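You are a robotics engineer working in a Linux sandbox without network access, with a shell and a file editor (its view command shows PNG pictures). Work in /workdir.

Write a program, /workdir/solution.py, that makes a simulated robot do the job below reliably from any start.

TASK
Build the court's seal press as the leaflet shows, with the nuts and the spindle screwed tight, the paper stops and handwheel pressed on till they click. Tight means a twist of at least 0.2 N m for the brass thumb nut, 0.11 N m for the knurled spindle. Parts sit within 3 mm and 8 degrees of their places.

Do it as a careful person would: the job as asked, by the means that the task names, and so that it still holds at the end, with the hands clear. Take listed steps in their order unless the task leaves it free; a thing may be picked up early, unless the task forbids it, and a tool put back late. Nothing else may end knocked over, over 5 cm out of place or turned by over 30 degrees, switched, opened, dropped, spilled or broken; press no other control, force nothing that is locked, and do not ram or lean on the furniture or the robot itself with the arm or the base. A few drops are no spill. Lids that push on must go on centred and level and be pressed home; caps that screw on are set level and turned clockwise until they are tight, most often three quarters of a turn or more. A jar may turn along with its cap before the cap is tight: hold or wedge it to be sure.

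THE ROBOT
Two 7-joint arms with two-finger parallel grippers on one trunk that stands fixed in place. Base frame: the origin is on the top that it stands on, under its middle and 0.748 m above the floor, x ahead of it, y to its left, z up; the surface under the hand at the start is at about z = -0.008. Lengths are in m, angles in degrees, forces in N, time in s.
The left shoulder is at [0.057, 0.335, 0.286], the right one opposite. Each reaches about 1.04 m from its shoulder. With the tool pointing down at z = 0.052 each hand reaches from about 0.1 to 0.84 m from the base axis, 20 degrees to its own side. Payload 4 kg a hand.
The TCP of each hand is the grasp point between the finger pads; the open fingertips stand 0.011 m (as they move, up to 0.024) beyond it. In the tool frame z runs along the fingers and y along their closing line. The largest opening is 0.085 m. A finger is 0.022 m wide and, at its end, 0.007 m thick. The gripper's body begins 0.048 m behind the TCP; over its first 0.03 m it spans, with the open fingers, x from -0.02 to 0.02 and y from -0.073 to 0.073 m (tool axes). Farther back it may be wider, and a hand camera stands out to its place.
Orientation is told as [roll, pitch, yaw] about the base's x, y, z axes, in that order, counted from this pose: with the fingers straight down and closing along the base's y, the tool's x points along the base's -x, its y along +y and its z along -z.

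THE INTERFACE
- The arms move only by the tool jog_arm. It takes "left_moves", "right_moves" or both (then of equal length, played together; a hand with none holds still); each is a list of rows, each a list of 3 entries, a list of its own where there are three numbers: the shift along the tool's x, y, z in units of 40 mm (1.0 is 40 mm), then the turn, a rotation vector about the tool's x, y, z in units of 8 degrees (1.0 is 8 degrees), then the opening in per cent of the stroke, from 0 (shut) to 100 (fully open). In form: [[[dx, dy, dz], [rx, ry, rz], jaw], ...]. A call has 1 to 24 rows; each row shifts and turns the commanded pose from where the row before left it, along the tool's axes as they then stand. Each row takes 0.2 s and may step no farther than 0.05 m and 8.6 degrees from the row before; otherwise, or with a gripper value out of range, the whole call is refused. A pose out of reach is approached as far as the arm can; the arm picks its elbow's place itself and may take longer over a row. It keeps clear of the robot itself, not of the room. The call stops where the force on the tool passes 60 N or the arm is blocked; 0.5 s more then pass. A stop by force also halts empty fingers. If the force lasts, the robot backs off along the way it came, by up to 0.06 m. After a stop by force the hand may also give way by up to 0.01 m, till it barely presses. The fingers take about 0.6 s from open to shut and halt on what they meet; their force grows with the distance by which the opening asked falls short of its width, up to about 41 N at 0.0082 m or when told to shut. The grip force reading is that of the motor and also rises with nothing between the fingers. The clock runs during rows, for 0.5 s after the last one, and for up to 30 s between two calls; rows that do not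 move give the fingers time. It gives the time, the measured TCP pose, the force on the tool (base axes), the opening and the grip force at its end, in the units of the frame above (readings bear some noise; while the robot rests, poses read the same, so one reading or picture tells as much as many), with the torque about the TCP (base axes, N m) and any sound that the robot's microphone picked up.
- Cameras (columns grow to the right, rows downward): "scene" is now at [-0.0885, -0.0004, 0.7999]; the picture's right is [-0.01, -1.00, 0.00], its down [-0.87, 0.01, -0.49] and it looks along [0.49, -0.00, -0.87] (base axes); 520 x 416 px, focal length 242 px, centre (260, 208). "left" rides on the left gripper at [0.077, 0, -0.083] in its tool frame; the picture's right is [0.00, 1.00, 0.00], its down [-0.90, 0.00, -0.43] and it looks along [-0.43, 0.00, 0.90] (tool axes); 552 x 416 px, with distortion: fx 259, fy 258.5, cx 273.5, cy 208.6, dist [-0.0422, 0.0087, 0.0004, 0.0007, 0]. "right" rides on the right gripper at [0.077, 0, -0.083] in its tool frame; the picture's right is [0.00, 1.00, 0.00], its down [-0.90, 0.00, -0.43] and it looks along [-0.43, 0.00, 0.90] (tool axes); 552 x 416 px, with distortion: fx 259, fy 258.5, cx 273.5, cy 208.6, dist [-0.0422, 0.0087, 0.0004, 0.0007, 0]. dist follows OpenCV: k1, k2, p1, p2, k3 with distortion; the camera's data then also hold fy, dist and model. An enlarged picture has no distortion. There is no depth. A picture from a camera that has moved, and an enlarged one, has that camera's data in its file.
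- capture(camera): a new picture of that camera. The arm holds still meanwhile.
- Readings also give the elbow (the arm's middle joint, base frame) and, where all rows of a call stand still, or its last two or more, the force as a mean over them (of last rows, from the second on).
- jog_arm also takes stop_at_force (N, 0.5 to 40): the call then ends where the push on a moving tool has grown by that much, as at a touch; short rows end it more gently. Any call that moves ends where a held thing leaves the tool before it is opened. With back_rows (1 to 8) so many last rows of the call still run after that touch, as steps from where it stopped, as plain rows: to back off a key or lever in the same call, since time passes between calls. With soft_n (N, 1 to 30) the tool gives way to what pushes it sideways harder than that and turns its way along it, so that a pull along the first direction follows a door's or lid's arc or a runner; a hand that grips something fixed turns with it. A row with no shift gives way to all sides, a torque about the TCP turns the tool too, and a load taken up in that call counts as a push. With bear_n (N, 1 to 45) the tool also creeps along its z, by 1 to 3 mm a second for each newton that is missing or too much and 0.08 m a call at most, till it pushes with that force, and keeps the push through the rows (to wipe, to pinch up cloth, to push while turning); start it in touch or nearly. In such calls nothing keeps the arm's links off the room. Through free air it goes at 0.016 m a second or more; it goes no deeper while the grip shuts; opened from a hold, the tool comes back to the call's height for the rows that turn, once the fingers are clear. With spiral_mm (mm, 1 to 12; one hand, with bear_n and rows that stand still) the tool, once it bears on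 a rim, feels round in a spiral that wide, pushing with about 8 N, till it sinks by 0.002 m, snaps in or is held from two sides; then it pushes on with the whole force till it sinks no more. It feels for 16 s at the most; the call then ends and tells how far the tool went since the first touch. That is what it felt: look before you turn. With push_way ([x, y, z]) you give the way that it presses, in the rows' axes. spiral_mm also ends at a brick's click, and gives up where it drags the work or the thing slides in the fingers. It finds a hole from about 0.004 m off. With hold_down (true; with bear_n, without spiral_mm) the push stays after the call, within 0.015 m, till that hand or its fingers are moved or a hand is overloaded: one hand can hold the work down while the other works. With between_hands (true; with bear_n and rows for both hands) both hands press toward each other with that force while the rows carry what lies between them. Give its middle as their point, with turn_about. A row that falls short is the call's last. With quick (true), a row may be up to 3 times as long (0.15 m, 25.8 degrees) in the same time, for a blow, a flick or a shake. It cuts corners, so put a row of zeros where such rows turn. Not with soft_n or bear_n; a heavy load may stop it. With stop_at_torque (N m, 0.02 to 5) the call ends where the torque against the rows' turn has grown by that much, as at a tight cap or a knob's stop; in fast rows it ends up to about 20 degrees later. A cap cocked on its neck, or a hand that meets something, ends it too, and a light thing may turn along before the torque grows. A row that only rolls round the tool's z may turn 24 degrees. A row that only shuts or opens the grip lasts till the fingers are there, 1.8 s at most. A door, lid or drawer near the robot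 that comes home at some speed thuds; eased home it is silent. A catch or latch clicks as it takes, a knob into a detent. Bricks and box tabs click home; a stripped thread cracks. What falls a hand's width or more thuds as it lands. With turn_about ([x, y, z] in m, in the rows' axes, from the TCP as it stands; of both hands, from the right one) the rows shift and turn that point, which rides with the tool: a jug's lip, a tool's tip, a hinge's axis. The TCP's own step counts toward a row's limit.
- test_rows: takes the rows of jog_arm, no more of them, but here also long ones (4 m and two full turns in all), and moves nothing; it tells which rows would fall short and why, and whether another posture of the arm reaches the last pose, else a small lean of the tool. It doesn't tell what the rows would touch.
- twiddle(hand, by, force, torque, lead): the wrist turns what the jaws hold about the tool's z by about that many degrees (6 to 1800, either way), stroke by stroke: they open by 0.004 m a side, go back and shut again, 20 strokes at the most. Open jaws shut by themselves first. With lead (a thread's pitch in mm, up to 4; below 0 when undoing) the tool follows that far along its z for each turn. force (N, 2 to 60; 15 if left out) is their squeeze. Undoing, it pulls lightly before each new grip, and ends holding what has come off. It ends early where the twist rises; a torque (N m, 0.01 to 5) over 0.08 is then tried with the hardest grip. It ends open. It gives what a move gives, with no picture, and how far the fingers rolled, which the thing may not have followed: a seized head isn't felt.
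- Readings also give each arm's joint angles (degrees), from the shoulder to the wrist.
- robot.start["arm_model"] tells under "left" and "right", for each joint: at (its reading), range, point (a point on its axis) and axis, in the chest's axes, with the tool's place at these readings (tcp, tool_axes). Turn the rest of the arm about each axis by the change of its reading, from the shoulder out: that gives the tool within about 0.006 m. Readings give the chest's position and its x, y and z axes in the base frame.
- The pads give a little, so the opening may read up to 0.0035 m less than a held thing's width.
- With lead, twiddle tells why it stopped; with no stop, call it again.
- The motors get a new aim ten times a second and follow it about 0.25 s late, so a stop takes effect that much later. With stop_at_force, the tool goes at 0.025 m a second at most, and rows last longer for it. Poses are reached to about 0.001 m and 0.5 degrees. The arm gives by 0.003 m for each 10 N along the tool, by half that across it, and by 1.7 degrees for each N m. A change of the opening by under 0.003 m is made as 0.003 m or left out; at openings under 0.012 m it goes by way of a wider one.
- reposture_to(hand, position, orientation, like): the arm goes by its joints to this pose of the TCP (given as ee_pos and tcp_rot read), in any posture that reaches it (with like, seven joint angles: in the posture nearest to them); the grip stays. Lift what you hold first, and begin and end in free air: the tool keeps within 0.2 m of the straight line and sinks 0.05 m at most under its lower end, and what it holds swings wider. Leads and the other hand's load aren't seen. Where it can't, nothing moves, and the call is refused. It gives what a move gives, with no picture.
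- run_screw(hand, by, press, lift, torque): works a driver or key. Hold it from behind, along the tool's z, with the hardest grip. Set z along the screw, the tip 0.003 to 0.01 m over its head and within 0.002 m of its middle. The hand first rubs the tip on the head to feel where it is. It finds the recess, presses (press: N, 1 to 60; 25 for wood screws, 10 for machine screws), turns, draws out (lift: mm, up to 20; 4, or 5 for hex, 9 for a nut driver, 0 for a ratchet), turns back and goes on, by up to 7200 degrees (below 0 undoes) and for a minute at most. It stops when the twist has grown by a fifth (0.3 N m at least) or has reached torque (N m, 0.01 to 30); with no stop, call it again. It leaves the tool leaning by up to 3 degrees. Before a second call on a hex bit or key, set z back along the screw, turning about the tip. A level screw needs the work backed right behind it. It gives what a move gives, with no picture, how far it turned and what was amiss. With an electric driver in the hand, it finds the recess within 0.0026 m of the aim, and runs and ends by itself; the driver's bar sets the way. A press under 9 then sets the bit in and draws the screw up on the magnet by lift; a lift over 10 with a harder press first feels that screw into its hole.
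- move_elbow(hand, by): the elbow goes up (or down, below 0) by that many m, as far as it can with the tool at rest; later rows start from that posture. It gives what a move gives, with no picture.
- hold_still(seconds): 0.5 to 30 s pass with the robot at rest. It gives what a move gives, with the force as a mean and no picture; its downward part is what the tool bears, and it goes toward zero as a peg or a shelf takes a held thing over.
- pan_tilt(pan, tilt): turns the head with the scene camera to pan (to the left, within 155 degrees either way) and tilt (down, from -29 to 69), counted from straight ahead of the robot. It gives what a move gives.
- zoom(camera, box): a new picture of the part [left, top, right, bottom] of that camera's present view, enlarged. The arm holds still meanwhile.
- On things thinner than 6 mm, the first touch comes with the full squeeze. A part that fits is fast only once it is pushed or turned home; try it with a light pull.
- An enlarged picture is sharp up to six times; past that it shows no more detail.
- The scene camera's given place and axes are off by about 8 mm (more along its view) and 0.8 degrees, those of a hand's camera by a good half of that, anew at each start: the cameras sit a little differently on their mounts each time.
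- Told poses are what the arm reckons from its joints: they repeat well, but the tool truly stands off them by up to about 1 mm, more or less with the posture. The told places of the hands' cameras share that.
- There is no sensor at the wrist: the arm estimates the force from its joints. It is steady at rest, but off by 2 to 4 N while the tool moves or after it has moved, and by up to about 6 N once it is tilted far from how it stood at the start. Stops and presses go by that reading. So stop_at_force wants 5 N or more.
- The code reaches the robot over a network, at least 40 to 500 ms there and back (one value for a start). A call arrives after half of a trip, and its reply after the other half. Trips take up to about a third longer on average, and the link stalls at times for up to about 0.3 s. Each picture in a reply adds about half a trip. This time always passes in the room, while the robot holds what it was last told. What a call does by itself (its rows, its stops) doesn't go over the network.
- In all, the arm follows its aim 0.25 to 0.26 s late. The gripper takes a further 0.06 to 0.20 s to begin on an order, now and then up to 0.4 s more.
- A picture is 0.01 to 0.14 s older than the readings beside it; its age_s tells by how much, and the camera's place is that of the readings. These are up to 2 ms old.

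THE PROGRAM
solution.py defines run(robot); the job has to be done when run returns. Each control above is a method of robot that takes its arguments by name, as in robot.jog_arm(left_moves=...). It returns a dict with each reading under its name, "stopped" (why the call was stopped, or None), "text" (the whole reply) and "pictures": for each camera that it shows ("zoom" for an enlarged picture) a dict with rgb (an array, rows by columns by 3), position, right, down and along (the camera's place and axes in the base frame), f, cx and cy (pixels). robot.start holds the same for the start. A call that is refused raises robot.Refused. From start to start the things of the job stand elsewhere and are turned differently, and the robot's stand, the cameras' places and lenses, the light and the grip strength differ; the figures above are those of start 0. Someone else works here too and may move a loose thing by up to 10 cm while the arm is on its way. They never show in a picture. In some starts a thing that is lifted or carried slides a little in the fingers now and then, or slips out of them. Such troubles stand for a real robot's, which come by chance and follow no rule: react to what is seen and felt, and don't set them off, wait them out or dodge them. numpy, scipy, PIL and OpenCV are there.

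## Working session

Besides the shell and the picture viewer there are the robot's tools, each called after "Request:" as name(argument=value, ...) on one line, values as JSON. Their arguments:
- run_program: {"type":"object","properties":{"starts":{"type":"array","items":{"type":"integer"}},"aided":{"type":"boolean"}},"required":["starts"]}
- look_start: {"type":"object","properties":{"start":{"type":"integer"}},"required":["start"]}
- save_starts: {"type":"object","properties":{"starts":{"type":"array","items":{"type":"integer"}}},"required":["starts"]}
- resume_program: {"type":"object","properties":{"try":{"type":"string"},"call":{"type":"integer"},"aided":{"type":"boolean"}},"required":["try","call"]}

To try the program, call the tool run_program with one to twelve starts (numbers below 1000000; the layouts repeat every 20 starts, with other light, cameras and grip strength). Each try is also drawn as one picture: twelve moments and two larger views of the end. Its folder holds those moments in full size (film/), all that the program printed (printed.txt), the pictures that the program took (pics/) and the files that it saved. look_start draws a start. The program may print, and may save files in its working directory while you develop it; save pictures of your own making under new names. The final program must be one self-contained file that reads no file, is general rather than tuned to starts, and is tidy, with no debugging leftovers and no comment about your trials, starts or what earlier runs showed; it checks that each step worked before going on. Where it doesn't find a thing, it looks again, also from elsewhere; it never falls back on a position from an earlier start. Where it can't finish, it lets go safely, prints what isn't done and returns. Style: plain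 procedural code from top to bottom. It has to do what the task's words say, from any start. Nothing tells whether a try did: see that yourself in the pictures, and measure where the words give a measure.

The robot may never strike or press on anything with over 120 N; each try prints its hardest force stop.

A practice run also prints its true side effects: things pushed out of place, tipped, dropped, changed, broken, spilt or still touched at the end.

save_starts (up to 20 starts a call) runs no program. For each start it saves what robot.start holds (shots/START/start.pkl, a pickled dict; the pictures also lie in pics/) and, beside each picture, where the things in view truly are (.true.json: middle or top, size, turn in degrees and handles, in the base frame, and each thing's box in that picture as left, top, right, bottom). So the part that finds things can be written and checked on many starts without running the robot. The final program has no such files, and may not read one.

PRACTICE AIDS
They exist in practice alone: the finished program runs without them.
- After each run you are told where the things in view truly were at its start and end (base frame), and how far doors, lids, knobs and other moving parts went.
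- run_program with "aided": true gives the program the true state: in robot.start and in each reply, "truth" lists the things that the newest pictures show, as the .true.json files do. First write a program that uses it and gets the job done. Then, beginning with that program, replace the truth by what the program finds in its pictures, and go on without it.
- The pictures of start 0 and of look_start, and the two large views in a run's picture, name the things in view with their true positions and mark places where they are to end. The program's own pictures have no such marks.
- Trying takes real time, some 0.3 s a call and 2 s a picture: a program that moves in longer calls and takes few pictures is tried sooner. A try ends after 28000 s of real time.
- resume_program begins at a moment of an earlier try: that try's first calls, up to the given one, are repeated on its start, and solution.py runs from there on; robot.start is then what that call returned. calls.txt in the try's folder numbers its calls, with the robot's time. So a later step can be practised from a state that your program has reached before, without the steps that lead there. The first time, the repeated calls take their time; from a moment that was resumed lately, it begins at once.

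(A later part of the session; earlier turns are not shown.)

```bash
cd /workdir && sed -n 420,860p solution.py
```

```text
    if scale * view["size"][1] < 40:
        return 1
    small = cv2.resize(view["rgb"], None, fx=scale, fy=scale, interpolation=cv2.INTER_AREA)
    small = cv2.medianBlur(cv2.copyMakeBorder(small, *[13] * 4, cv2.BORDER_REFLECT), 27)
    differences = []
    for x, y in ((13, 13), (7, 7), (7, 19), (19, 7), (19, 19)):
        light, red, yellow = tones(view["rgb"], cv2.resize(small[y:y - 26, x:x - 26], view["size"]), 80)
        differences.append(np.sqrt(light ** 2 + 12 * red ** 2 + 6 * yellow ** 2))
    return ramp(np.min(differences, axis=0), 0.08, 0.2)


def paint_map(view, paint):
    """How well each pixel suits a paint, 0 to 1, judged against the mat's colour in that camera."""
    if "paints" not in view:
        light, red, yellow = tones(view["rgb"], view["mat"], 6)
        neutral = ramp(red, 0.4, 0.25) * ramp(red, -0.15, -0.05) * ramp(yellow, 0.2, 0.03)
        paints = {"red": ramp(red, 0.7, 1.1),
                  "green": ramp(red, -0.1, -0.35),
                  "brass": ramp(yellow - 0.5 * red, 0.15, 0.55) * ramp(red, 0.05, 0.2),
                  "black": ramp(light, -0.3, -0.7) * ramp(red, 0.65, 0.4) * ramp(red, -0.3, -0.1) * ramp(yellow, 0.55, 0.25),
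                  "steel": neutral * np.maximum(ramp(red - yellow, 0.04, 0.12), ramp(light, -0.2, -0.6)),
                  "white": neutral * ramp(red - yellow, 0.04, 0.12) * ramp(light, -0.5, 0.1)}
        odd = standing_out(view)
        view["paints"] = {name: (match * odd).astype(np.float32) for name, match in paints.items()}
    return view["paints"][paint]


def paint_pattern(shape, pose, view):
    """Weights that average over a shape's painted pixels, less its fringe, and the corner where they begin."""
    hulls = [cv2.convexHull(project(view, carry(pose, skin([solid], 5 if solid["round"] else 200))).round().astype(np.int32))
             for solid in shape]
    fringe = int(3 * view["f"] / length(pose[:3, 3] - view["pose"][:3, 3])) + 1
    every = np.concatenate(hulls)[:, 0]
    corner = np.maximum(every.min(axis=0) - fringe - 2, -view["size"])
    size = np.clip(every.max(axis=0) + fringe + 3 - corner, 1, 3 * view["size"])
    painted, whole = np.zeros((2, size[1], size[0]), np.float32)
    for solid, hull in zip(shape, hulls):
        cv2.fillConvexPoly(painted, (hull - corner).astype(np.int32), int(solid["paint"] == shape[0]["paint"]))
        cv2.fillConvexPoly(whole, (hull - corner).astype(np.int32), 1)
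    ring = cv2.dilate(whole, np.ones((2 * fringe + 1,) * 2)) - whole
    return painted / (painted.sum() + 1) - 0.7 * ring / (ring.sum() + 1), corner


def paint_share(shape, pose, view):
    """How well the shape's paint fills its outline in the picture, and stops there."""
    pattern, corner = paint_pattern(shape, pose, view)
    window = cv2.warpAffine(paint_map(view, shape[0]["paint"]), np.c_[np.eye(2), -corner], pattern.shape[::-1])
    return max(0.0, float(np.sum(window * pattern)))


def plan_view(view, middle, half, grain, paint):
    """A square of the picture, redrawn as if its camera looked straight down, with the edges' directions."""
    eye = view["pose"][:3, 3]
    f, size = (eye[2] - middle[2]) / grain, int(2 * half / grain)
    pose = frame(eye, spin(X * 180))
    centre = size / 2 - (middle - eye)[:2] * (1, -1) / grain
    lens, flat_lens = (np.array([[g, 0, c[0]], [0, g, c[1]], [0, 0, 1]]) for g, c in ((view["f"], view["centre"]), (f, centre)))
    warp = lens @ view["pose"][:3, :3].T @ pose[:3, :3] @ np.linalg.inv(flat_lens)

    def redrawn(picture, border=cv2.BORDER_CONSTANT):
        return cv2.warpPerspective(picture, warp, (size, size), flags=cv2.INTER_LINEAR | cv2.WARP_INVERSE_MAP, borderMode=border)

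    smooth = cv2.GaussianBlur(view["rgb"], (0, 0), max(0.1, 0.35 * grain * view["f"] / length(middle - eye)))
    flat = make_view({"rgb": redrawn(smooth, cv2.BORDER_REPLICATE), "f": f, "cx": centre[0] + 0.5, "cy": centre[1] + 0.5}, pose)
    doubled = np.dstack([np.sum(flat["dx"] ** 2 - flat["dy"] ** 2, axis=2), np.sum(2 * flat["dx"] * flat["dy"], axis=2)])
    strength = np.sqrt(length(doubled)) * redrawn(np.ones(smooth.shape[:2], np.float32))
    crest = np.maximum(strength - 0.7 * cv2.GaussianBlur(strength, (0, 0), 2.5) - 0.003, 0)
    flat["directions"] = cv2.GaussianBlur(unit(doubled) * (crest / (crest + 0.02))[..., None], (0, 0), 0.8)
    if paint:
        flat["paint"] = redrawn(paint_map(view, paint))
    return flat


def rough_matches(shape, attitudes, view, middle, half, grain, paint=None):
    """The best place in a square for each attitude, as (score, pose), best first."""
    flat = plan_view(view, middle, half + 1.7 * extent(shape) + 10 * grain, grain, paint)
    steps, matches = int(half / grain), []
    for attitude in attitudes:
        pose = shift(*middle[:2]) @ attitude
        _, pixels, normals, weights = outline(shape, pose, flat, 1.5 * grain)
        painted, corner = paint_pattern(shape, pose, flat)
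        low, high = corner - steps, corner + painted.shape[::-1] + steps
        if low.min() < 0 or np.any(high > flat["size"]):
            continue
        window = np.s_[low[1]:high[1], low[0]:high[0]]
        pattern = np.zeros((*painted.shape, 2), np.float32)
        spots = (pixels - corner).round().astype(int)
        doubled = np.c_[normals[:, 0] ** 2 - normals[:, 1] ** 2, 2 * normals[:, 0] * normals[:, 1]]
        np.add.at(pattern, (spots[:, 1], spots[:, 0]), doubled * (weights / weights.sum())[:, None])
        scores = np.maximum(cv2.matchTemplate(flat["directions"][window], pattern, cv2.TM_CCORR), 0)
        if paint:
            scores *= 0.15 + np.maximum(cv2.matchTemplate(flat["paint"][window], painted, cv2.TM_CCORR), 0)
        _, score, _, spot = cv2.minMaxLoc(scores)
        scale = (view["pose"][2, 3] - pose[2, 3]) / flat["f"]
        matches.append((score, shift((spot[0] - steps) * scale, (steps - spot[1]) * scale) @ pose))
    return sorted(matches, key=lambda match: -match[0])


# ---------------------------------------------------------------- moving

UPPER_ARM, FOREARM, WRIST_TO_TCP = 421, 314, 309.5
PARKED_JOINTS = [-8, 11, 0, 77, 0, 92, 38]
TOOL_ZERO = np.diag([-1.0, 1.0, -1.0])


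def order(control, **arguments):
    """Calls a control of the robot and keeps its readings."""
    try:
        reply = getattr(state["robot"], control)(**arguments)
    except state["robot"].Refused as refusal:
        raise Failed(f"{control} was refused ({refusal})") from refusal
    state["reading"].update(reply)
    state["clicked"] |= any("heard" in line and ("snap" in line or "click" in line) for line in reply["text"].splitlines())
    return reply


def measured(hand):
    axes = Rotation.from_euler("xyz", state["reading"][hand + "_tcp_rot"], degrees=True).as_matrix()
    return frame(1000 * np.array(state["reading"][hand + "_ee_pos"]), axes @ TOOL_ZERO)


def opening(hand):
    return 1000 * state["reading"][hand + "_opening"]


def hand_solids(hand):
    """The hand's fingers as they now stand, as shapes with poses."""
    shape, pose = pads(opening(hand))
    return [(fingers(opening(hand)), measured(hand)), (shape, measured(hand) @ pose)]


def shoulder(hand):
    return np.array([60, 335 * SIDE[hand], 286])


def elbow(hand):
    return 1000 * np.array(state["reading"][hand + "_elbow"])


def wrist(pose):
    return pose[:3, 3] - WRIST_TO_TCP * pose[:3, 2]


def arm_solids(hand):
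    """The whole arm as it now stands, with the gap that the other arm keeps from it, as shapes with poses."""
    joints = [shoulder(hand) * (1, 1, 0), shoulder(hand), elbow(hand), wrist(measured(hand))]
    links = [([rod(80, 0, length(end - start))], frame(start, leaning(heading(end - start), angle_between(unit(end - start), Z))))
             for start, end in zip(joints, joints[1:])]
    return [*links, (PALM, measured(hand)), *hand_solids(hand)]


def highest_elbow(hand, wrist_point):
    span = wrist_point - shoulder(hand)
    reach, along = length(span), unit(span)
    near = np.clip((UPPER_ARM ** 2 + reach ** 2 - FOREARM ** 2) / (2 * reach), 1 - UPPER_ARM, UPPER_ARM - 1)
    return shoulder(hand) + near * along + np.sqrt(UPPER_ARM ** 2 - near ** 2) * unit(Z - along[2] * along)


def forearm_axes(hand, wrist_point):
    """For an arm with its elbow up: axes with z along the forearm and x towards the shoulder's side."""
    span, along = wrist_point - shoulder(hand), unit(wrist_point - highest_elbow(hand, wrist_point))
    inward = unit((span @ along) * along - span)
    return np.c_[inward, np.cross(along, inward), along]


def posture(hand, pose):
    """For an arm with its elbow up: the forearm's twist, the wrist's bend and its roll."""
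    local = forearm_axes(hand, wrist(pose)).T @ pose[:3, :3]
    return heading(local[:, 2]), angle_between(local[2], Z), heading(local[2])


def gap_to_shelf(point):
    return length(np.maximum(SHELF_CORNER - carry(inverse(state["press"]), point)[:2], 0))


def leeways(hand, pose):
    """How far a pose keeps from each limit: those of the arm's joints, the other arm's stand, the mast and the shelf."""
    twist, bend, roll = posture(hand, pose)
    reach = length(wrist(pose) - shoulder(hand))
    to_stand = min(length((point - shoulder(OTHER[hand]))[:2]) for point in (pose[:3, 3], wrist(pose)))
    to_mast = length((wrist(pose) - MAST[0]["middle"])[:2])
    return np.array([reach - 254, 712 - reach, bend - 18, 108 - bend, 158 - abs(roll), 125 - abs(twist),
                     (to_stand - 205) / 3, (to_mast - 135) / 3, gap_to_shelf(highest_elbow(hand, wrist(pose))) - 100])


def reachable(hand, pose, grace=0):
    return leeways(hand, pose).min() > -grace


def way_between(hand, start, end, spacing=np.inf):
    """Poses along a straight way, turning the way round that the wrist's roll allows."""
    swing = np.cross(start[:3, 2], end[:3, 2])
    swing = unit(swing) * angle_between(start[:3, 2], end[:3, 2])
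    twist = turn_vector((spin(swing) @ start[:3, :3]).T @ end[:3, :3])[2]
    if abs(twist) > 15 or length(end[:3, 3] - start[:3, 3]) > 100:
        roll = posture(hand, start)[2] - posture(hand, end)[2]
        twist = roll + wrapped(twist - roll)
    count = int(max(np.hypot(length(swing), twist) / min(spacing, 60), length(end[:3, 3] - start[:3, 3]) / spacing)) + 1
    return [frame(start[:3, 3] + share * (end[:3, 3] - start[:3, 3]),
                  spin(share * swing) @ start[:3, :3] @ spin(Z * share * twist))
            for share in np.arange(1, count + 1) / count]


def arc_between(hand, start, end):
    """Poses along a way on which the wrist swings round the shoulder and its joints turn evenly."""
    ends, poses = [], []
    for pose in (start, end):
        span = wrist(pose) - shoulder(hand)
        ends.append([length(span[:2]), span[2], heading(span), *posture(hand, pose)])
    for out, up, azimuth, twist, bend, roll in np.linspace(*ends, 9)[1:]:
        point = shoulder(hand) + spin(Z * azimuth) @ (out, 0, up)
        poses.append(frame(point, forearm_axes(hand, point) @ leaning(twist, bend)) @ turn(Z, 180 - roll) @ shift(z=WRIST_TO_TCP))
    return poses


def rows_through(hand, poses, step):
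    """Rows of at most step mm from the present aim through the poses."""
    rows, here = [], state[hand]["aim"]
    for pose in poses:
        change = difference(pose, here)
        count = max(1, int(np.ceil(max(length(change[:3]) / step, length(change[3:]) / 8.4))))
        for _ in range(count):
            local = here[:3, :3].T @ change.reshape(2, 3).T / count
            rows.append([(local[:, 0] / 40).tolist(), (local[:, 1] / 8).tolist(), state[hand]["jaw"]])
            here = nudged(here, change / count)
    return rows


def resting_rows(hand, count):
    return [[[0, 0, 0], [0, 0, 0], state[hand]["jaw"]]] * count


def forget_aim(hand):
    state[hand].update(aim=measured(hand), samples=1)


def trim_aim(hand):
    """The arm scatters round its aim, so the reckoned aim is drawn only gently towards each reading."""
    arm = state[hand]
    error = difference(measured(hand), arm["aim"])
    arm["samples"] = min(arm["samples"] + 1, 4)
    arm["aim"] = nudged(arm["aim"], error / arm["samples"])


def go(hand, *poses, step=45, free=True, **options):
    """Moves through the poses and gives the last reply. In free air, a move that falls short fails."""
    way = [state[hand]["aim"]]
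    for pose in poses:
        way += way_between(hand, way[-1], pose)
    rows = rows_through(hand, way[1:], step) + resting_rows(hand, 2 * free)
    for first in range(0, len(rows), 24):
        reply = order("jog_arm", **{hand + "_moves": rows[first:first + 24]}, **options)
        if reply["stopped"]:
            break
    state[hand]["aim"] = way[-1]
    error = difference(measured(hand), way[-1])
    if reply["stopped"] or (free and (length(error[:3]) > 3 or length(error[3:]) > 2)):
        forget_aim(hand)
        if free and reply["stopped"]:
            raise Failed(reply["stopped"])
        if free and (length(error[:3]) > 8 or length(error[3:]) > 4):
            raise Stuck(f"the {hand} arm cannot follow its way")
    elif free:
        trim_aim(hand)
    return reply


def set_jaws(hand, width):
    state[hand]["jaw"] = float(np.clip(100 * width / STROKE, 0, 100))
    order("jog_arm", **{hand + "_moves": resting_rows(hand, 1)})


def lift_elbow(hand):
    order("move_elbow", hand=hand, by=0.3)
    forget_aim(hand)


def wind_back(hand):
    """Rolls the wrist back against the clock and lifts the elbow, with the tool otherwise at rest."""
    roll = -50 - SIDE[hand] * state["reading"][hand + "_joint angles"][6]
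    order("jog_arm", **{hand + "_moves": [[[0, 0, 0], [0, 0, roll / 128], state[hand]["jaw"]]] * 16})
    lift_elbow(hand)


def parking(hand):
    return frame((450, 385 * SIDE[hand], 400), downward(-30 * SIDE[hand]))


def unwind(hand):
    """Brings the arm by its joints into its usual posture, elbow up, at its parking place."""
    pose = parking(hand)
    order("reposture_to", hand=hand, position=(pose[:3, 3] / 1000).tolist(), like=PARKED_JOINTS,
          orientation=Rotation.from_matrix(pose[:3, :3] @ TOOL_ZERO).as_euler("xyz", degrees=True).tolist())
    order("jog_arm", **{hand + "_moves": [[[0, 0, -0.1], [0, 0, 0], state[hand]["jaw"]]] + resting_rows(hand, 2)})
    forget_aim(hand)


# ---------------------------------------------------------------- cameras

def told_pose(picture):
    axes = Rotation.from_matrix(np.array([picture["right"], picture["down"], picture["along"]]).T).as_matrix()
    return frame(1000 * np.array(picture["position"]), axes)


def enlarged(camera, camera_pose, point, radius):
    """An enlarged picture that shows at least radius round a point, where the camera's field allows."""
    whole = state["lenses"][camera]
    size = np.array(whole["rgb"].shape[1::-1])
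    local = carry(inverse(camera_pose), point)
    half = size / 2 * np.clip(2 * whole["f"] * radius / local[2] / size[1], 1 / 6, 0.99)
    middle = np.clip((whole["cx"], whole["cy"]) + whole["f"] * local[:2] / local[2], half, size - half)
    return order("zoom", camera=camera, box=np.r_[middle - half, middle + half].tolist())["pictures"]["zoom"]


def hand_view(hand, point, radius, blockers=()):
    """A hand camera's view of a point; it also holds the tool's pose at that moment."""
    arm = state[hand]
    picture = enlarged(hand, measured(hand) @ arm["mount"], point, radius)
    tool = told_pose(picture) @ inverse(arm["told mount"])
    view = make_view(picture, tool @ arm["mount"], [*hand_solids(hand), *blockers])
    view["tool"] = tool
    if "mat" in arm:
        view["mat"] = arm["mat"]
    return view


def scene_view(point, radius):
    head = state["scene"]
    view = make_view(enlarged("scene", head["pose"], point, radius), head["pose"])
    if "mat" in head:
        view["mat"] = head["mat"]
    return view


def mat_colour(views, press):
    """The colour of the well lit mat round the press."""
    spots = [(x, y, 0) for x in range(-110, 111, 5) for y in range(-90, 91, 5) if abs(x) > 92 or abs(y) > 62]
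    colours = []
    for view in views:
        pixels = project(view, carry(press, spots)).astype(int)
        pixels = pixels[inside(view, pixels)]
        colours.append(view["rgb"][pixels[:, 1], pixels[:, 0]])
    colours = np.concatenate(colours).astype(float)
    return np.median(colours[colours[:, 1] >= np.percentile(colours[:, 1], 30)], axis=0)


def best_fit(shape, attitudes, view, middle, half, grain, slack):
    """The best fitting pose of a large, plain shape, with its support and covariance."""
    matches = rough_matches(shape, attitudes, view, middle, half, grain)
    return max((fit(shape, pose, [view], slack, 2 * grain) for _, pose in matches[:4]), key=lambda result: result[1])


def find_board():
    """Finds the board with the head's camera; its error is taken out once the hands have seen the press."""
    attitudes = [turn(Z, yaw) for yaw in range(-115, -64)]
    for pan in (None, 0, 25, -25):
        if pan is not None:
            order("pan_tilt", pan=pan, tilt=60)
        state["scene"] = {"pose": told_pose(order("capture", camera="scene")["pictures"]["scene"])}
        middle = spin(Z * (pan or 0)) @ (320, 0, 0)
        view = scene_view(middle, 420)
        pose, support, _ = best_fit(BOARD + MAT + PLATE, attitudes, view, middle, 180, 3, [30, 30, 15, 1, 1, 3])
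        if support > 0.3:
            state["scene"].update(mat=mat_colour([view], pose), press=pose)
            state["press"] = frame(pose[:3, 3], spin(Z * heading(pose[:3, 0])))
            return
    raise Failed("the board is not in sight")


def solve_mount(hand, press_views, finger_views):
    """Sets the camera's mount and the press so that all views agree."""
    arm, press, sights = state[hand], state["press"], []
    for view in press_views:
        view["pose"] = view["tool"] @ arm["mount"]
        seen, _, spread = fit(PLATE + RODS, view["pose"] @ view["press"], [view], [5] * 3 + [2] * 3, 1)
        sights.append((view, seen, spread + np.diag([0.25] * 3 + [0.06] * 3) ** 2, None))
    for view in finger_views:
        view["pose"] = view["tool"] @ arm["mount"]
        shape, place = pads(view["opening"])
        seen, _, spread = max((fit(shape, view["tool"] @ shift(z=z) @ place, [view], [1] * 3 + [0.2] * 3, 0.7)
                               for z in np.arange(-3, 4)), key=lambda result: result[1])
        sights.append((view, seen, spread + np.diag([0.15] * 3 + [0.3] * 3) ** 2, place))

    def misfits(change):
        mount, errors = nudged(arm["mount"], change[:6]), [change[9:11] / 0.05, change[:3] / 10]
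        for view, seen, spread, place in sights:
            expected = nudged(press, change[6:]) if place is None else view["tool"] @ place
            error = difference(view["tool"] @ mount @ inverse(view["pose"]) @ seen, expected)
            errors.append(np.linalg.solve(np.linalg.cholesky(spread), error))
        return np.concatenate(errors)

    change = least_squares(misfits, np.zeros(12), loss="soft_l1").x
    arm["mount"], state["press"] = nudged(arm["mount"], change[:6]), nudged(press, change[6:] * (1, 1, 1, 0, 0, 1))


def calibrate(hand):
    """Works out where the hand's camera sits and where the press stands, from views of it and of the fingers."""
    arm, press = state[hand], state["press"]
    towards_robot = heading(-press[:3, 1])
    views, finger_views = [], []
    for azimuth, tilt, height, width in ((30, 0, 190, 50), (0, 0, 145, 22), (0, 25, 155, 85), (90, 0, 150, 85),
                                         (150, 0, 150, 85), (210, 0, 150, 85), (270, 0, 150, 85)):
        axes = downward(towards_robot + azimuth * SIDE[hand], tilt)
        pose = frame(press[:3, 3] - height * axes[:, 2], axes)
        if not reachable(hand, pose):
            continue
        arm["jaw"] = 100 * width / STROKE
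        go(hand, pose)
        if width < 85:
            finger_views.append(hand_view(hand, carry(pose, Z * 8), 34) | {"blockers": [], "opening": opening(hand)})
        view = hand_view(hand, carry(press, Z * 35), 85 if views else 120)
        attitudes = [shift(z=press[2, 3] + rise) @ turn(Z, heading(press[:3, 0]) + yaw)
                     for rise in ((0,) if views else (-24, -12, 0, 12, 24)) for yaw in (-2, 0, 2)]
        seen, support, _ = best_fit(PLATE, attitudes, view, press[:3, 3], 25 if views else 60, 1.2, [20] * 3 + [1, 1, 3])
        if support > 0.4:
            views.append(view | {"press": inverse(view["pose"]) @ seen})
            press = frame(seen[:3, 3], spin(Z * heading(seen[:3, 0])))
    if len(views) < 3:
        raise Failed(f"the {hand} camera does not make out the press")
    state["press"] = press
    solve_mount(hand, views, [])
    solve_mount(hand, views, finger_views)
    arm["level"], arm["mat"] = state["press"][2, 3], mat_colour(views, state["press"])


def survey():
    """Pictures of the whole board and its surroundings from the head's camera, set right by the board itself."""
    head = state["scene"]
    seen = head.pop("press", state["press"])
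    views = [scene_view(carry(seen, (x, y, 0)), 130) for x in (-280, 0, 280) for y in (-85, 115)]
    seen, support, _ = fit(BOARD + MAT + HOLDERS + PLATE + RODS, seen, views, [10, 10, 10, 1, 1, 1], 2)
    correction = state["press"] @ inverse(seen)
    head["pose"] = correction @ head["pose"]
    for view in views:
        view["pose"] = head["pose"]
    if "leaflet" not in state:
        state["leaflet"] = max((fit(LEAFLET[:1], state["press"] @ shift(x) @ LEAFLET_PLACE, views, [10, 0, 0, 0, 0, 0], 4,
                                    axes=state["press"][:3, :3]) for x in range(-40, 41, 10)), key=lambda result: result[1])[0]
    return views
```

```bash
cd /workdir && sed -n 860,1330p solution.py
```

```text
def get_ready(robot):
    state.clear()
    state.update(robot=robot, reading=dict(robot.start), lenses=robot.start["pictures"], dice=np.random.default_rng(0),
                 built=[], mirages=[], clicked=False,
                 parts=[{"name": name, "pose": None, "hand": None, "tries": 0} for name, _, _ in STEPS])
    for hand in HANDS:
        mount = inverse(measured(hand)) @ told_pose(robot.start["pictures"][hand])
        state[hand] = {"mount": mount, "told mount": mount, "jaw": 100.0, "way out": None, "whim": 0}
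        forget_aim(hand)
    for hand in HANDS:
        here = measured(hand)
        go(hand, frame((min(here[0, 3], 380), here[1, 3], max(here[2, 3], 350)), here[:3, :3]), free=False)
        unwind(hand)
    find_board()
    for hand in HANDS:
        calibrate(hand)
        go(hand, shift(z=60) @ state[hand]["aim"], parking(hand))


# ---------------------------------------------------------------- finding the loose parts

BARS = ("guide bar", "bridge")
EITHER_WAY_UP = ("black pillar", "brass pillar", "guide bar")
RESTING_TILTS = {"paper stop": (90, 180), "counter die": (0, 90, 180), "seal die": (0, 108), "black pillar": (0, 90),
                 "brass pillar": (0, 90), "thumb nut": (0, 90, 180), "spindle": (90, 73), "handwheel": (0, 90, 180),
                 "guide bar": (0,), "bridge": (0,)}


def off_board(point):
    """How far a point lies beyond the board's edges, along the board's x and y."""
    return (np.abs(carry(inverse(state["press"]), point) - BOARD[0]["middle"]) - BOARD[0]["half"])[:2]


def is_close(view):
    """Whether a view is a hand's. These show enough detail to tell a part however it lies."""
    return "tool" in view


def attitudes_at(name, view, middle, half):
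    """The ways that a part may rest in a square: on level ground, or leaning, which from afar is tried at the board's edge."""
    if name in BARS:
        return [spin(Z * yaw) for yaw in range(0, 180, 3)]
    widest = 180 if name in (*EITHER_WAY_UP, "counter die") else 360
    ways = [leaning(azimuth, tilt) for tilt in RESTING_TILTS[name] if tilt < widest
            for azimuth in range(0, widest if tilt % 180 else 1, 15)]
    across = [heading(state["press"][:3, axis]) + swing for swing in (-25, 0, 25, 155, 180, 205)
              for axis in np.flatnonzero(np.abs(off_board(middle) - 8) < half)]
    return ways + [leaning(azimuth, tilt) for azimuth in (range(0, 360, 24) if is_close(view) else across)
                   for tilt in range(22, widest // 2 - 10, 23)]


def ground(name):
    return [(GROUND + PLATE + state["built"] + (HOLDERS if name in BARS else []), state["press"])]


def grounded(name, pose, eye):
    """The pose moved along the line of sight until the part rests on something and is still in view."""
    points = carry(pose, skin(SHAPES[name], 5))
    ray = (pose[:3, 3] - eye) / (pose[2, 3] - eye[2])
    rises = np.arange(state["press"][2, 3] - BOARD_THICK - points[:, 2].min(), 30)
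    gaps = clearance((points + rises[:, None, None] * ray).reshape(-1, 3), ground(name)).reshape(len(rises), -1).min(axis=1)
    behind = screened(pose[:3, 3] + rises[:, None] * ray, eye, ground(name), -2)
    return shift(*ray * rises[np.argmax(np.minimum(gaps, 0) - 0.15 * rises - 20 * behind)]) @ pose


def settled(name, pose):
    """The pose without the small errors of measuring: at a resting tilt if near one, and touching the ground."""
    if name in BARS and abs(pose[2, 1]) < 0.14:
        pose = pose @ turn(X, -np.degrees(np.arctan(pose[2, 1] / pose[2, 2])))
    tilt = min(RESTING_TILTS[name], key=lambda resting: abs(resting - lean(pose)))
    if abs(tilt - lean(pose)) < (1.5 if name in BARS else 5):
        pose = nudged(pose, np.r_[0, 0, 0, unit(np.cross(Z, pose[:3, 2])) * (tilt - lean(pose))])
    gap = clearance(carry(pose, skin(SHAPES[name], 2)), ground(name)).min()
    return shift(z=-gap) @ pose if abs(gap) < 3 else pose


def merit(name, pose, views, support):
    """How sure it is that the part lies there, from its edges' support and its paint."""
    return support * np.sqrt(0.3 + 0.7 * np.mean([paint_share(SHAPES[name], pose, view) for view in views]))


def best_view(views, point):
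    return min(views, key=lambda view: np.abs(2 * project(view, point) / view["size"] - 1).max())


def furniture():
    press = state["press"]
    return [(HOLDERS, press), (PLATE + RODS + state["built"], press), (LEAFLET, state["leaflet"]), (STANDS, frame())]


def other_parts(part=None):
    return [(SHAPES[other["name"]], other["pose"]) for other in state["parts"] if other is not part and other["pose"] is not None]


def likely_spots(name, views):
    """Spots of a part's paint that no known thing accounts for, the most striking first."""
    level = state["press"][2, 3]
    grid = np.array([(x, y, level + 6) for x in range(0, 700, 5) for y in range(-650, 650, 5)])
    grid = grid[clearance(grid, [(WALLS, state["press"])]) > 10]
    for solid in sorted(PLATE + state["built"], key=top_of):
        over = clearance(grid * (1, 1, 0) + Z * (level + solid["middle"][2]), [([solid], state["press"])]) < 0
        grid[over, 2] = level + top_of(solid) + 6
    decoys = [([solid for solid in shape if solid["paint"] in (None, SHAPES[name][0]["paint"])], pose) for shape, pose in furniture()]
    strength = np.zeros(len(grid))
    for view in views:
        eye, pixels = view["pose"][:3, 3], project(view, grid).astype(int)
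        blur = min(SHAPES[name][0]["half"][1], 12) * view["f"] / (eye[2] - level)
        paint = paint_map(view, SHAPES[name][0]["paint"])
        paint = cv2.blur(paint, (int(1.5 * blur) + 1,) * 2) - 0.7 * cv2.blur(paint, (int(6 * blur) + 1,) * 2)
        seen = np.flatnonzero(inside(view, pixels))
        seen = seen[paint[pixels[seen, 1], pixels[seen, 0]] > 0.1]
        behind = grid[seen] + (grid[seen] - eye) * 16 / (eye[2] - level)
        seen = seen[~screened(behind, eye, (decoys if is_close(view) else furniture()) + other_parts(), 1.5)]
        strength[seen] = np.maximum(strength[seen], paint[pixels[seen, 1], pixels[seen, 0]])
    spots = []
    while strength.max() > 0.1 and len(spots) < 16:
        spots.append(grid[strength.argmax()])
        strength[length(grid - spots[-1]) < (40 if name in BARS else 18)] = 0
    return spots


def plausible(name, pose, view):
    """Whether a part can be seen in a pose and stay in it: as it does on level ground, or propped on something."""
    middle = pose[None, :3, 3]
    if screened(middle, view["pose"][:3, 3], furniture()[1:], 2)[0]:
        return False
    propped = -1 < off_board(middle[0]).max() < 18
    propped |= is_close(view) and clearance(middle, furniture() + other_parts(), 50)[0] < extent(SHAPES[name])
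    return propped or min(abs(lean(pose) - tilt) for tilt in RESTING_TILTS[name]) < 5


def sightings_at(name, view, spot, half):
    """Likely poses of a part near a spot, one for each tilt, as (merit, name, pose)."""
    shape, eye, found = SHAPES[name], view["pose"][:3, 3], {}
    attitudes = [frame(Z * spot, axes) for axes in attitudes_at(name, view, spot, half)]
    matches = rough_matches(shape, attitudes, view, spot, half, 1.5 if name in BARS else 0.8, shape[0]["paint"])
    for score, pose in matches[:40]:
        tilt = round(lean(pose))
        if tilt not in found and score > 0.5 * matches[0][0] and plausible(name, pose := grounded(name, pose, eye), view):
            sway = 3 if tilt % 90 else 0.5
            pose, support, _ = fit(shape, pose, [view], [3, 3, 0.5, sway, sway, 8], 1.5)
            found[tilt] = (merit(name, pose, [view], support) * (0.9 if tilt % 90 else 1), name, grounded(name, pose, eye))
    return list(found.values())


def overlap(name, pose, other_name, other_pose):
    depths = [clearance(carry(a, skin(SHAPES[first], 5)), [(SHAPES[second], b)]).min()
              for first, a, second, b in ((name, pose, other_name, other_pose), (other_name, other_pose, name, pose))]
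    return min(depths) < -3 or length(pose[:3, 3] - other_pose[:3, 3]) < 11


def search(views, least=0.27):
    """Looks in the pictures for all parts whose place is unknown: large ones first, and look-alikes together."""
    for names in (("counter die", "bridge", "handwheel"), ("guide bar", "black pillar"),
                  ("seal die", "brass pillar", "thumb nut"), ("paper stop", "spindle")):
        lost = [part for part in state["parts"] if part["pose"] is None and part["name"] in names]
        found = [sighting for name in {part["name"] for part in lost} for spot in likely_spots(name, views)
                 for sighting in sightings_at(name, best_view(views, spot), spot, SHAPES[name][0]["half"].max() + 10)]
        found = [(score * 0.7 ** sum(name == mirage and length(pose[:3, 3] - point) < 15 for mirage, point in state["mirages"]),
                  name, pose) for score, name, pose in found]
        for score, name, pose in sorted(found, key=lambda sighting: -sighting[0]):
            wanted = [part for part in lost if part["name"] == name and part["pose"] is None]
            known = [part for part in state["parts"] if part["pose"] is not None]
            if wanted and score > least and not any(overlap(name, pose, part["name"], part["pose"]) for part in known):
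                wanted[0].update(pose=settled(name, pose), merit=score)


# ---------------------------------------------------------------- planning grasps and ways

GRIP_DEPTHS = {"paper stop": 12, "counter die": 6, "seal die": 20, "black pillar": 11, "guide bar": 9,
               "brass pillar": 14, "bridge": 11, "thumb nut": 10, "spindle": 10, "handwheel": 10}


def surroundings(part=None):
    return [(GROUND + WALLS, state["press"]), (MAST, frame())] + furniture() + other_parts(part)


def obstacles(hand, part=None):
    """All that the hand has to keep clear of, but for one part."""
    return surroundings(part) + arm_solids(OTHER[hand])


def nearby(things, point, reach):
    """The things, cut down to their solids within reach of a point."""
    near = [([solid for solid in shape if clearance([point], [([solid], pose)], reach)[0] < reach], pose) for shape, pose in things]
    return [(shape, pose) for shape, pose in near if shape]


@lru_cache
def hand_points(width):
    """Points on the fingertips and on the rest of the hand, in the tool's frame."""
    shape, pose = pads(width)
    return np.r_[carry(pose, skin(shape, 3.5)), skin(fingers(width)[::2], 5)], skin(fingers(width)[1::2] + PALM, 9)


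def room(tool, width, things):
    """The gap between the hand and the things; the coarser bulk of the hand counts as somewhat larger."""
    tips, bulk = hand_points(round(width))
    gap = clearance(carry(tool, tips), things).min()
    return gap if gap < 0 else min(gap, clearance(carry(tool, bulk), things).min() - 4)


def strain(hand, tool):
    """How awkward a pose is for the arm; infinite unless the pose and the way up from it are in reach."""
    if not all(reachable(hand, shift(z=rise) @ tool) for rise in (0, 60, 120)):
        return np.inf
    tightness = ramp(leeways(hand, tool), np.array([34, 312, 12, 18, 50, 55, 25, 28, 110]), 0)
    return (tightness @ (0.2, 0.6, 0.2, 0.3, 0.4, 0.4, 0.5, 0.6, 0.8) + abs(posture(hand, tool)[2]) / 2000
            + np.sum(state[hand]["whim"] * (tool[:3, :3] + 1)))


def vary_plans(mishaps):
    """Gives each arm a random liking for some poses, so that a plan that keeps failing gives way to others."""
    for hand in HANDS:
        state[hand]["whim"] = state["dice"].normal(0, 0.08 * np.clip(mishaps - 1, 0, 6), (3, 3))


def handle(name):
    """The piece by which a part is held while it is fitted."""
    return SHAPES[name][name == "seal die"]


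def firmness(points):
    """How many of the points, told from the middle of the fingertips, lie well within the pads."""
    beyond = np.c_[np.abs(points[:, 0]) - PAD_WIDE / 2, points[:, 2]] + 5
    return ramp(5 - length(np.maximum(beyond, 0)) - np.minimum(beyond.max(axis=1), 0), 0, 3).sum()


def holds(name, axes, down):
    """Good ways to hold a part with these axes and this way down in the tool's frame: (cost, route, its place, width)."""
    slant, top = angle_between(axes[:, 2], -Z), top_of(handle(name))
    endwise, surface, found = abs(axes[1, 2]) > 0.9, skin(SHAPES[name], 2), {}
    for solid in SHAPES[name][:1 + (name in ("paper stop", "seal die", "spindle") and not endwise)]:
        middle, half, width = solid["middle"], solid["half"], 2 * solid["half"][1]
        if endwise:
            middle, width = Z * (surface[:, 2].min() + surface[:, 2].max()) / 2, np.ptp(surface[:, 2])
        spine = np.outer(np.arange(0.5 - half[2], half[2]), axes[:, 2])
        tips = hand_points(round(width))[0] - Z * tip_reach(width)
        above_ground = ((surface - middle) @ axes.T @ down).max() - (tips @ down).max() - 1.3
        for aside in range(-30, 31, 6) if name in BARS and slant < 3 else (0, *range(-15, 16, 2)):
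            deepest = min((above_ground + aside * down[0]) / down[2], GRIP_DEPTHS[name] - half[2] if slant < 3 else 12)
            for depth in np.arange(deepest, -14, -1.5):
                place = np.array([aside, 0, -depth])
                firm = firmness(spine + place * (name not in BARS or slant >= 3, 1, 1))
                free = top - middle[2] - ((tips - place) @ axes[:, 2]).max()
                if slant < 3 and solid is handle(name) and (name in BARS or not aside):
                    route, cost = "ready", 0
                elif free > 8.5 and not endwise and name not in BARS:
                    route, firm = "pass on", min(firm, free - 3)
                    cost = 1 + 0.6 * ramp(angle_between(axes[:, 2], spin(Y * 25) @ Z), 35, 0)
                else:
                    rest = next((tilt for tilt in RESTING_TILTS[name] if abs(slant - tilt) < 55), 180)
                    route, cost = "set down", 2 + rest / 40 + (rest > 0) * ((slant - rest) / 100) ** 2
                if firm > 3.5:
                    cost += 3 / firm + 0.006 * abs(aside) - 0.002 * depth
                    entry = (cost, route, place + Z * tip_reach(width) - axes @ middle, width)
                    found.setdefault((route, width, aside), []).append(entry)
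    return [entry for entries in found.values() for entry in sorted(entries, key=lambda entry: entry[0])[:5]]


def approaches(name, pose):
    """Tool axes whose closing line is level and meets the part squarely."""
    tilt = min(lean(pose), 180 - lean(pose))
    if name in BARS:
        azimuths = heading(pose[:3, 0]) + np.array([0, 180])
    elif tilt < 1:
        azimuths = np.arange(0, 360, 15)
    else:
        azimuths = heading(pose[:3, 2]) + np.arange(0, 360, 90 if tilt > 89 else 180)
    for azimuth in azimuths:
        towards = pose[:3, 2] @ spin(Z * azimuth)
        square = -heading(towards[[2, 0]]) if abs(towards[1]) < 0.9 else 0
        for tilt in np.arange(square % 7.5 - 60, 56, 7.5):
            yield downward(azimuth, tilt)


def plan_grasp(part, hands=HANDS):
    """The cheapest grasp that is in reach and touches nothing else."""
    name, options, known = part["name"], [], {}
    for pose in [part["pose"], part["pose"] @ turn(X, 180)][:1 + (name in EITHER_WAY_UP)]:
        for axes in approaches(name, pose):
            local = axes.T @ pose[:3, :3]
            key = tuple(np.r_[local[:, 2], axes[2]].round(2))
            for hand in hands:
                effort = strain(hand, frame(pose[:3, 3] - 20 * axes[:, 2], axes))
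                effort += np.interp(angle_between(axes[:, 2], -Z), (0, 35, 60), (0, 0.28, 0.7))
                if effort < np.inf:
                    known[key] = known[key] if key in known else holds(name, local, -axes[2])
                    options += [(effort + cost, hand, pose, axes, *hold) for cost, *hold in known[key]]
    things, best = {hand: nearby(obstacles(hand, part), part["pose"][:3, 3], 380) for hand in hands}, {"cost": np.inf}
    for cost, hand, pose, axes, route, place, width in sorted(options, key=lambda option: option[0]):
        if cost > best["cost"]:
            break
        tool = frame(pose[:3, 3] - axes @ place, axes)
        for wide in (width + 12, width + 6):
            cost += 0.1 * (wide < width + 12)
            if cost < best["cost"] and room(tool, width, things[hand]) > 0.6 and room(tool, wide, things[hand]) > 0.6:
                total = cost + 0.4 * ramp(room(shift(z=4) @ tool, wide, things[hand]), 4.8, 0.6)
                if (total < best["cost"] and room(tool, width + 5, [(SHAPES[name], pose)]) > 1.2
                        and room(shift(z=60) @ tool, wide, things[hand]) > 4):
                    best = {"cost": total, "hand": hand, "route": route, "tool": tool, "hold": inverse(tool) @ pose,
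                            "width": width, "wide": wide}
    if "tool" not in best:
        raise Failed(f"there is no room to grasp the {name}")
    return best


def poses_for(hand, part, wanted, turns):
    """Yields the costs and tool poses that hold the part at a wanted pose turned about the vertical, with room to let go."""
    things = nearby(obstacles(hand, part), wanted[:3, 3], 380)
    for angle in turns:
        tool = nudged(wanted, np.r_[0, 0, 0, Z * angle]) @ inverse(part["hold"])
        if strain(hand, tool) < np.inf and all(room(shift(z=8 * gap) @ tool, part["wide"], things) > gap for gap in (0, 8)):
            cramped = ramp(room(shift(z=6) @ tool, part["wide"], things), 7, 0)
            blind = screened([wanted[:3, 3] + Z * 15], carry(tool, state[hand]["mount"][:3, 3]), [(RODS, state["press"])], 9)[0]
            yield strain(hand, tool) + cramped + 0.3 * blind, tool


def cheapest(options):
    """The pose of the least finite cost among pairs of both, or None."""
    return min([(np.inf, None), *options], key=lambda option: option[0])[1]


def crossings(hand, start, end):
    """Ways from one pose to another: straight, on an arc round the shoulder, and bowed away from the mast."""
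    arc = arc_between(hand, start, end)
    bows = 110 * np.sin(np.linspace(0, np.pi, len(arc) + 1)[1:])
    return way_between(hand, start, end), arc, [shift(x=bow) @ pose for bow, pose in zip(bows, arc)]


def plan_way(hand, goal, part=None):
    """Poses that lead up, across and down to the goal, clear of everything, also with a part in the hand."""
    start, things = state[hand]["aim"], obstacles(hand, part)
    load = carry(part["hold"], skin(SHAPES[part["name"]], 8)) if part else np.zeros((1, 3))
    width = max(opening(hand), state[hand]["jaw"] * STROKE / 100)

    def passable(poses, margin, grace):
        samples = poses[:1] + [pose for pair in zip(poses, poses[1:]) for pose in way_between(hand, *pair, 15)]
        return all(reachable(hand, pose, grace) for pose in samples) and all(
            min(room(pose, width, things), clearance(carry(pose, load), things).min()) > margin for pose in samples)

    for margin, grace in ((12, 2), (12, 6), (2, 6)):
        for height in (0, 110, 140, 170, 200, 240, 320):
            first, last = (shift(z=max(height - pose[2, 3], 0)) @ pose for pose in (start, goal))
            for across in crossings(hand, first, last):
                if passable([first, *across], margin, grace):
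                    return [first, *across, goal]
    raise Stuck(f"the {hand} hand finds no clear way")


def plan_viewpoint(hand, point, other_eyes=(), distance=110):
    """A handy pose from which the hand's camera sees a point, from another side than the other eyes do."""
    things, options = nearby(obstacles(hand), point, distance + 330), []
    screens = [(shape, pose) for shape, pose in things if clearance([point], [(shape, pose)])[0] > 0]
    for azimuth in range(0, 360, 20):
        for tilt in (0, -15, 15, 30, 45, -30, -45):
            axes = downward(azimuth, tilt)
            tool = frame(point - distance * axes[:, 2], axes)
            eye = carry(tool, state[hand]["mount"][:3, 3])
            cost = strain(hand, tool) + 0.01 * abs(tilt) + 0.002 * length(difference(tool, state[hand]["aim"])[3:])
            cost += sum(2 * ramp(angle_between(unit(eye - point), unit(other - point)), 28, 0) for other in other_eyes)
            cost += screened([point], eye, screens, 3)[0]
            options.append((cost, tool))
    for cost, tool in sorted(options, key=lambda option: option[0]):
        if cost < np.inf and room(tool, STROKE, things) > 13:
            return tool
    raise Failed(f"the {hand} hand cannot get a look")


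# ---------------------------------------------------------------- taking a part up and turning it upright

def free_arm(hand):
    """Lifts an arm that cannot get on, and brings it back into its usual posture."""
    lift_elbow(hand)
    go(hand, shift(z=max(260 - measured(hand)[2, 3], 10)) @ measured(hand), step=20, free=False)
    if measured(hand)[2, 3] > 200:
        unwind(hand)
    forget_aim(hand)


def follow(hand, way, step):
    """Goes along a way and keeps the elbow up. It wanders while a slanting tool turns, so that is done in stages."""
    leg = []
    for pose in way:
        leg.append(pose)
        here = state[hand]["aim"]
        if pose is way[-1] or (min(lean(here), lean(pose)) < 145 and length(difference(pose, here)[3:]) > 40):
            go(hand, *leg, step=step)
            leg = []
            if length(elbow(hand) - highest_elbow(hand, wrist(pose))) > 100 or gap_to_shelf(elbow(hand)) < 140:
                lift_elbow(hand)


def travel(hand, goal, part=None):
    """Moves to a pose in free air, round whatever is in the way."""
    step = 30 if part else 45
    try:
        follow(hand, plan_way(hand, goal, part), step)
    except Stuck:
        free_arm(hand)
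        follow(hand, plan_way(hand, goal, part), step)


def approach(hand, start, goal, part=None):
    """Travels to a start in free air, which is also the way out again, and goes on straight."""
    travel(hand, start, part)
    state[hand]["way out"] = start
    go(hand, goal, step=20)


def withdraw(hand):
    way_out, state[hand]["way out"] = state[hand]["way out"], None
    if way_out is not None:
        go(hand, way_out, step=15)


def let_go(part):
    hand, part["hand"] = part["hand"], None
    set_jaws(hand, part["wide"])
    withdraw(hand)


def park(hand):
    if length(difference(state[hand]["aim"], parking(hand))) > 10:
        travel(hand, parking(hand))
        if np.abs(np.subtract(state["reading"][hand + "_joint angles"], PARKED_JOINTS)).max() > 60:
            unwind(hand)


def look_over():
    """Checks from the head's camera that the loose parts lie where they did, and searches for those that do not."""
    for hand in HANDS:
        park(hand)
    views = survey()
    for part in state["parts"]:
        if part["pose"] is not None:
            view = best_view(views, part["pose"][:3, 3])
            pose, support, _ = fit(SHAPES[part["name"]], part["pose"], [view], [2, 2, 0.3, 0.5, 0.5, 3], 1.5)
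            score = merit(part["name"], pose, [view], support)
            if score < 0.7 * part["merit"]:
                part["pose"] = None
    search(views)


def astray(name):
    return any(part["name"] == name and part["pose"] is None for part in state["parts"])


def look_further(name):
    """Searches beyond the board with the head's camera, then with the hands' cameras where the head cannot see."""
    press, views = state["press"], []
    search([scene_view(carry(press, (x, y, 0)), 130) for x in range(-520, 521, 260) for y in (-260, -85, 115, 290)
            if abs(x) > 300 or abs(y) > 200], 0.33)
    for x, y in ((0, 70), (-90, 0), (90, 0), (0, -60), *((x, y) for x in (-230, 230, -430, 430) for y in (170, 0, -170))):
        if not astray(name):
            return
        point = carry(press, (x, y, 0))
        hand = min(HANDS, key=lambda hand: length(point - shoulder(hand)))
        state[hand]["jaw"] = 100.0
        try:
            park(OTHER[hand])
            travel(hand, plan_viewpoint(hand, point, distance=200))
        except Failed:
            continue
        views.append(hand_view(hand, point, 130, furniture()))
        search(views[-1:], 0.45)
    search(views)


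def close_view(hand, part):
```

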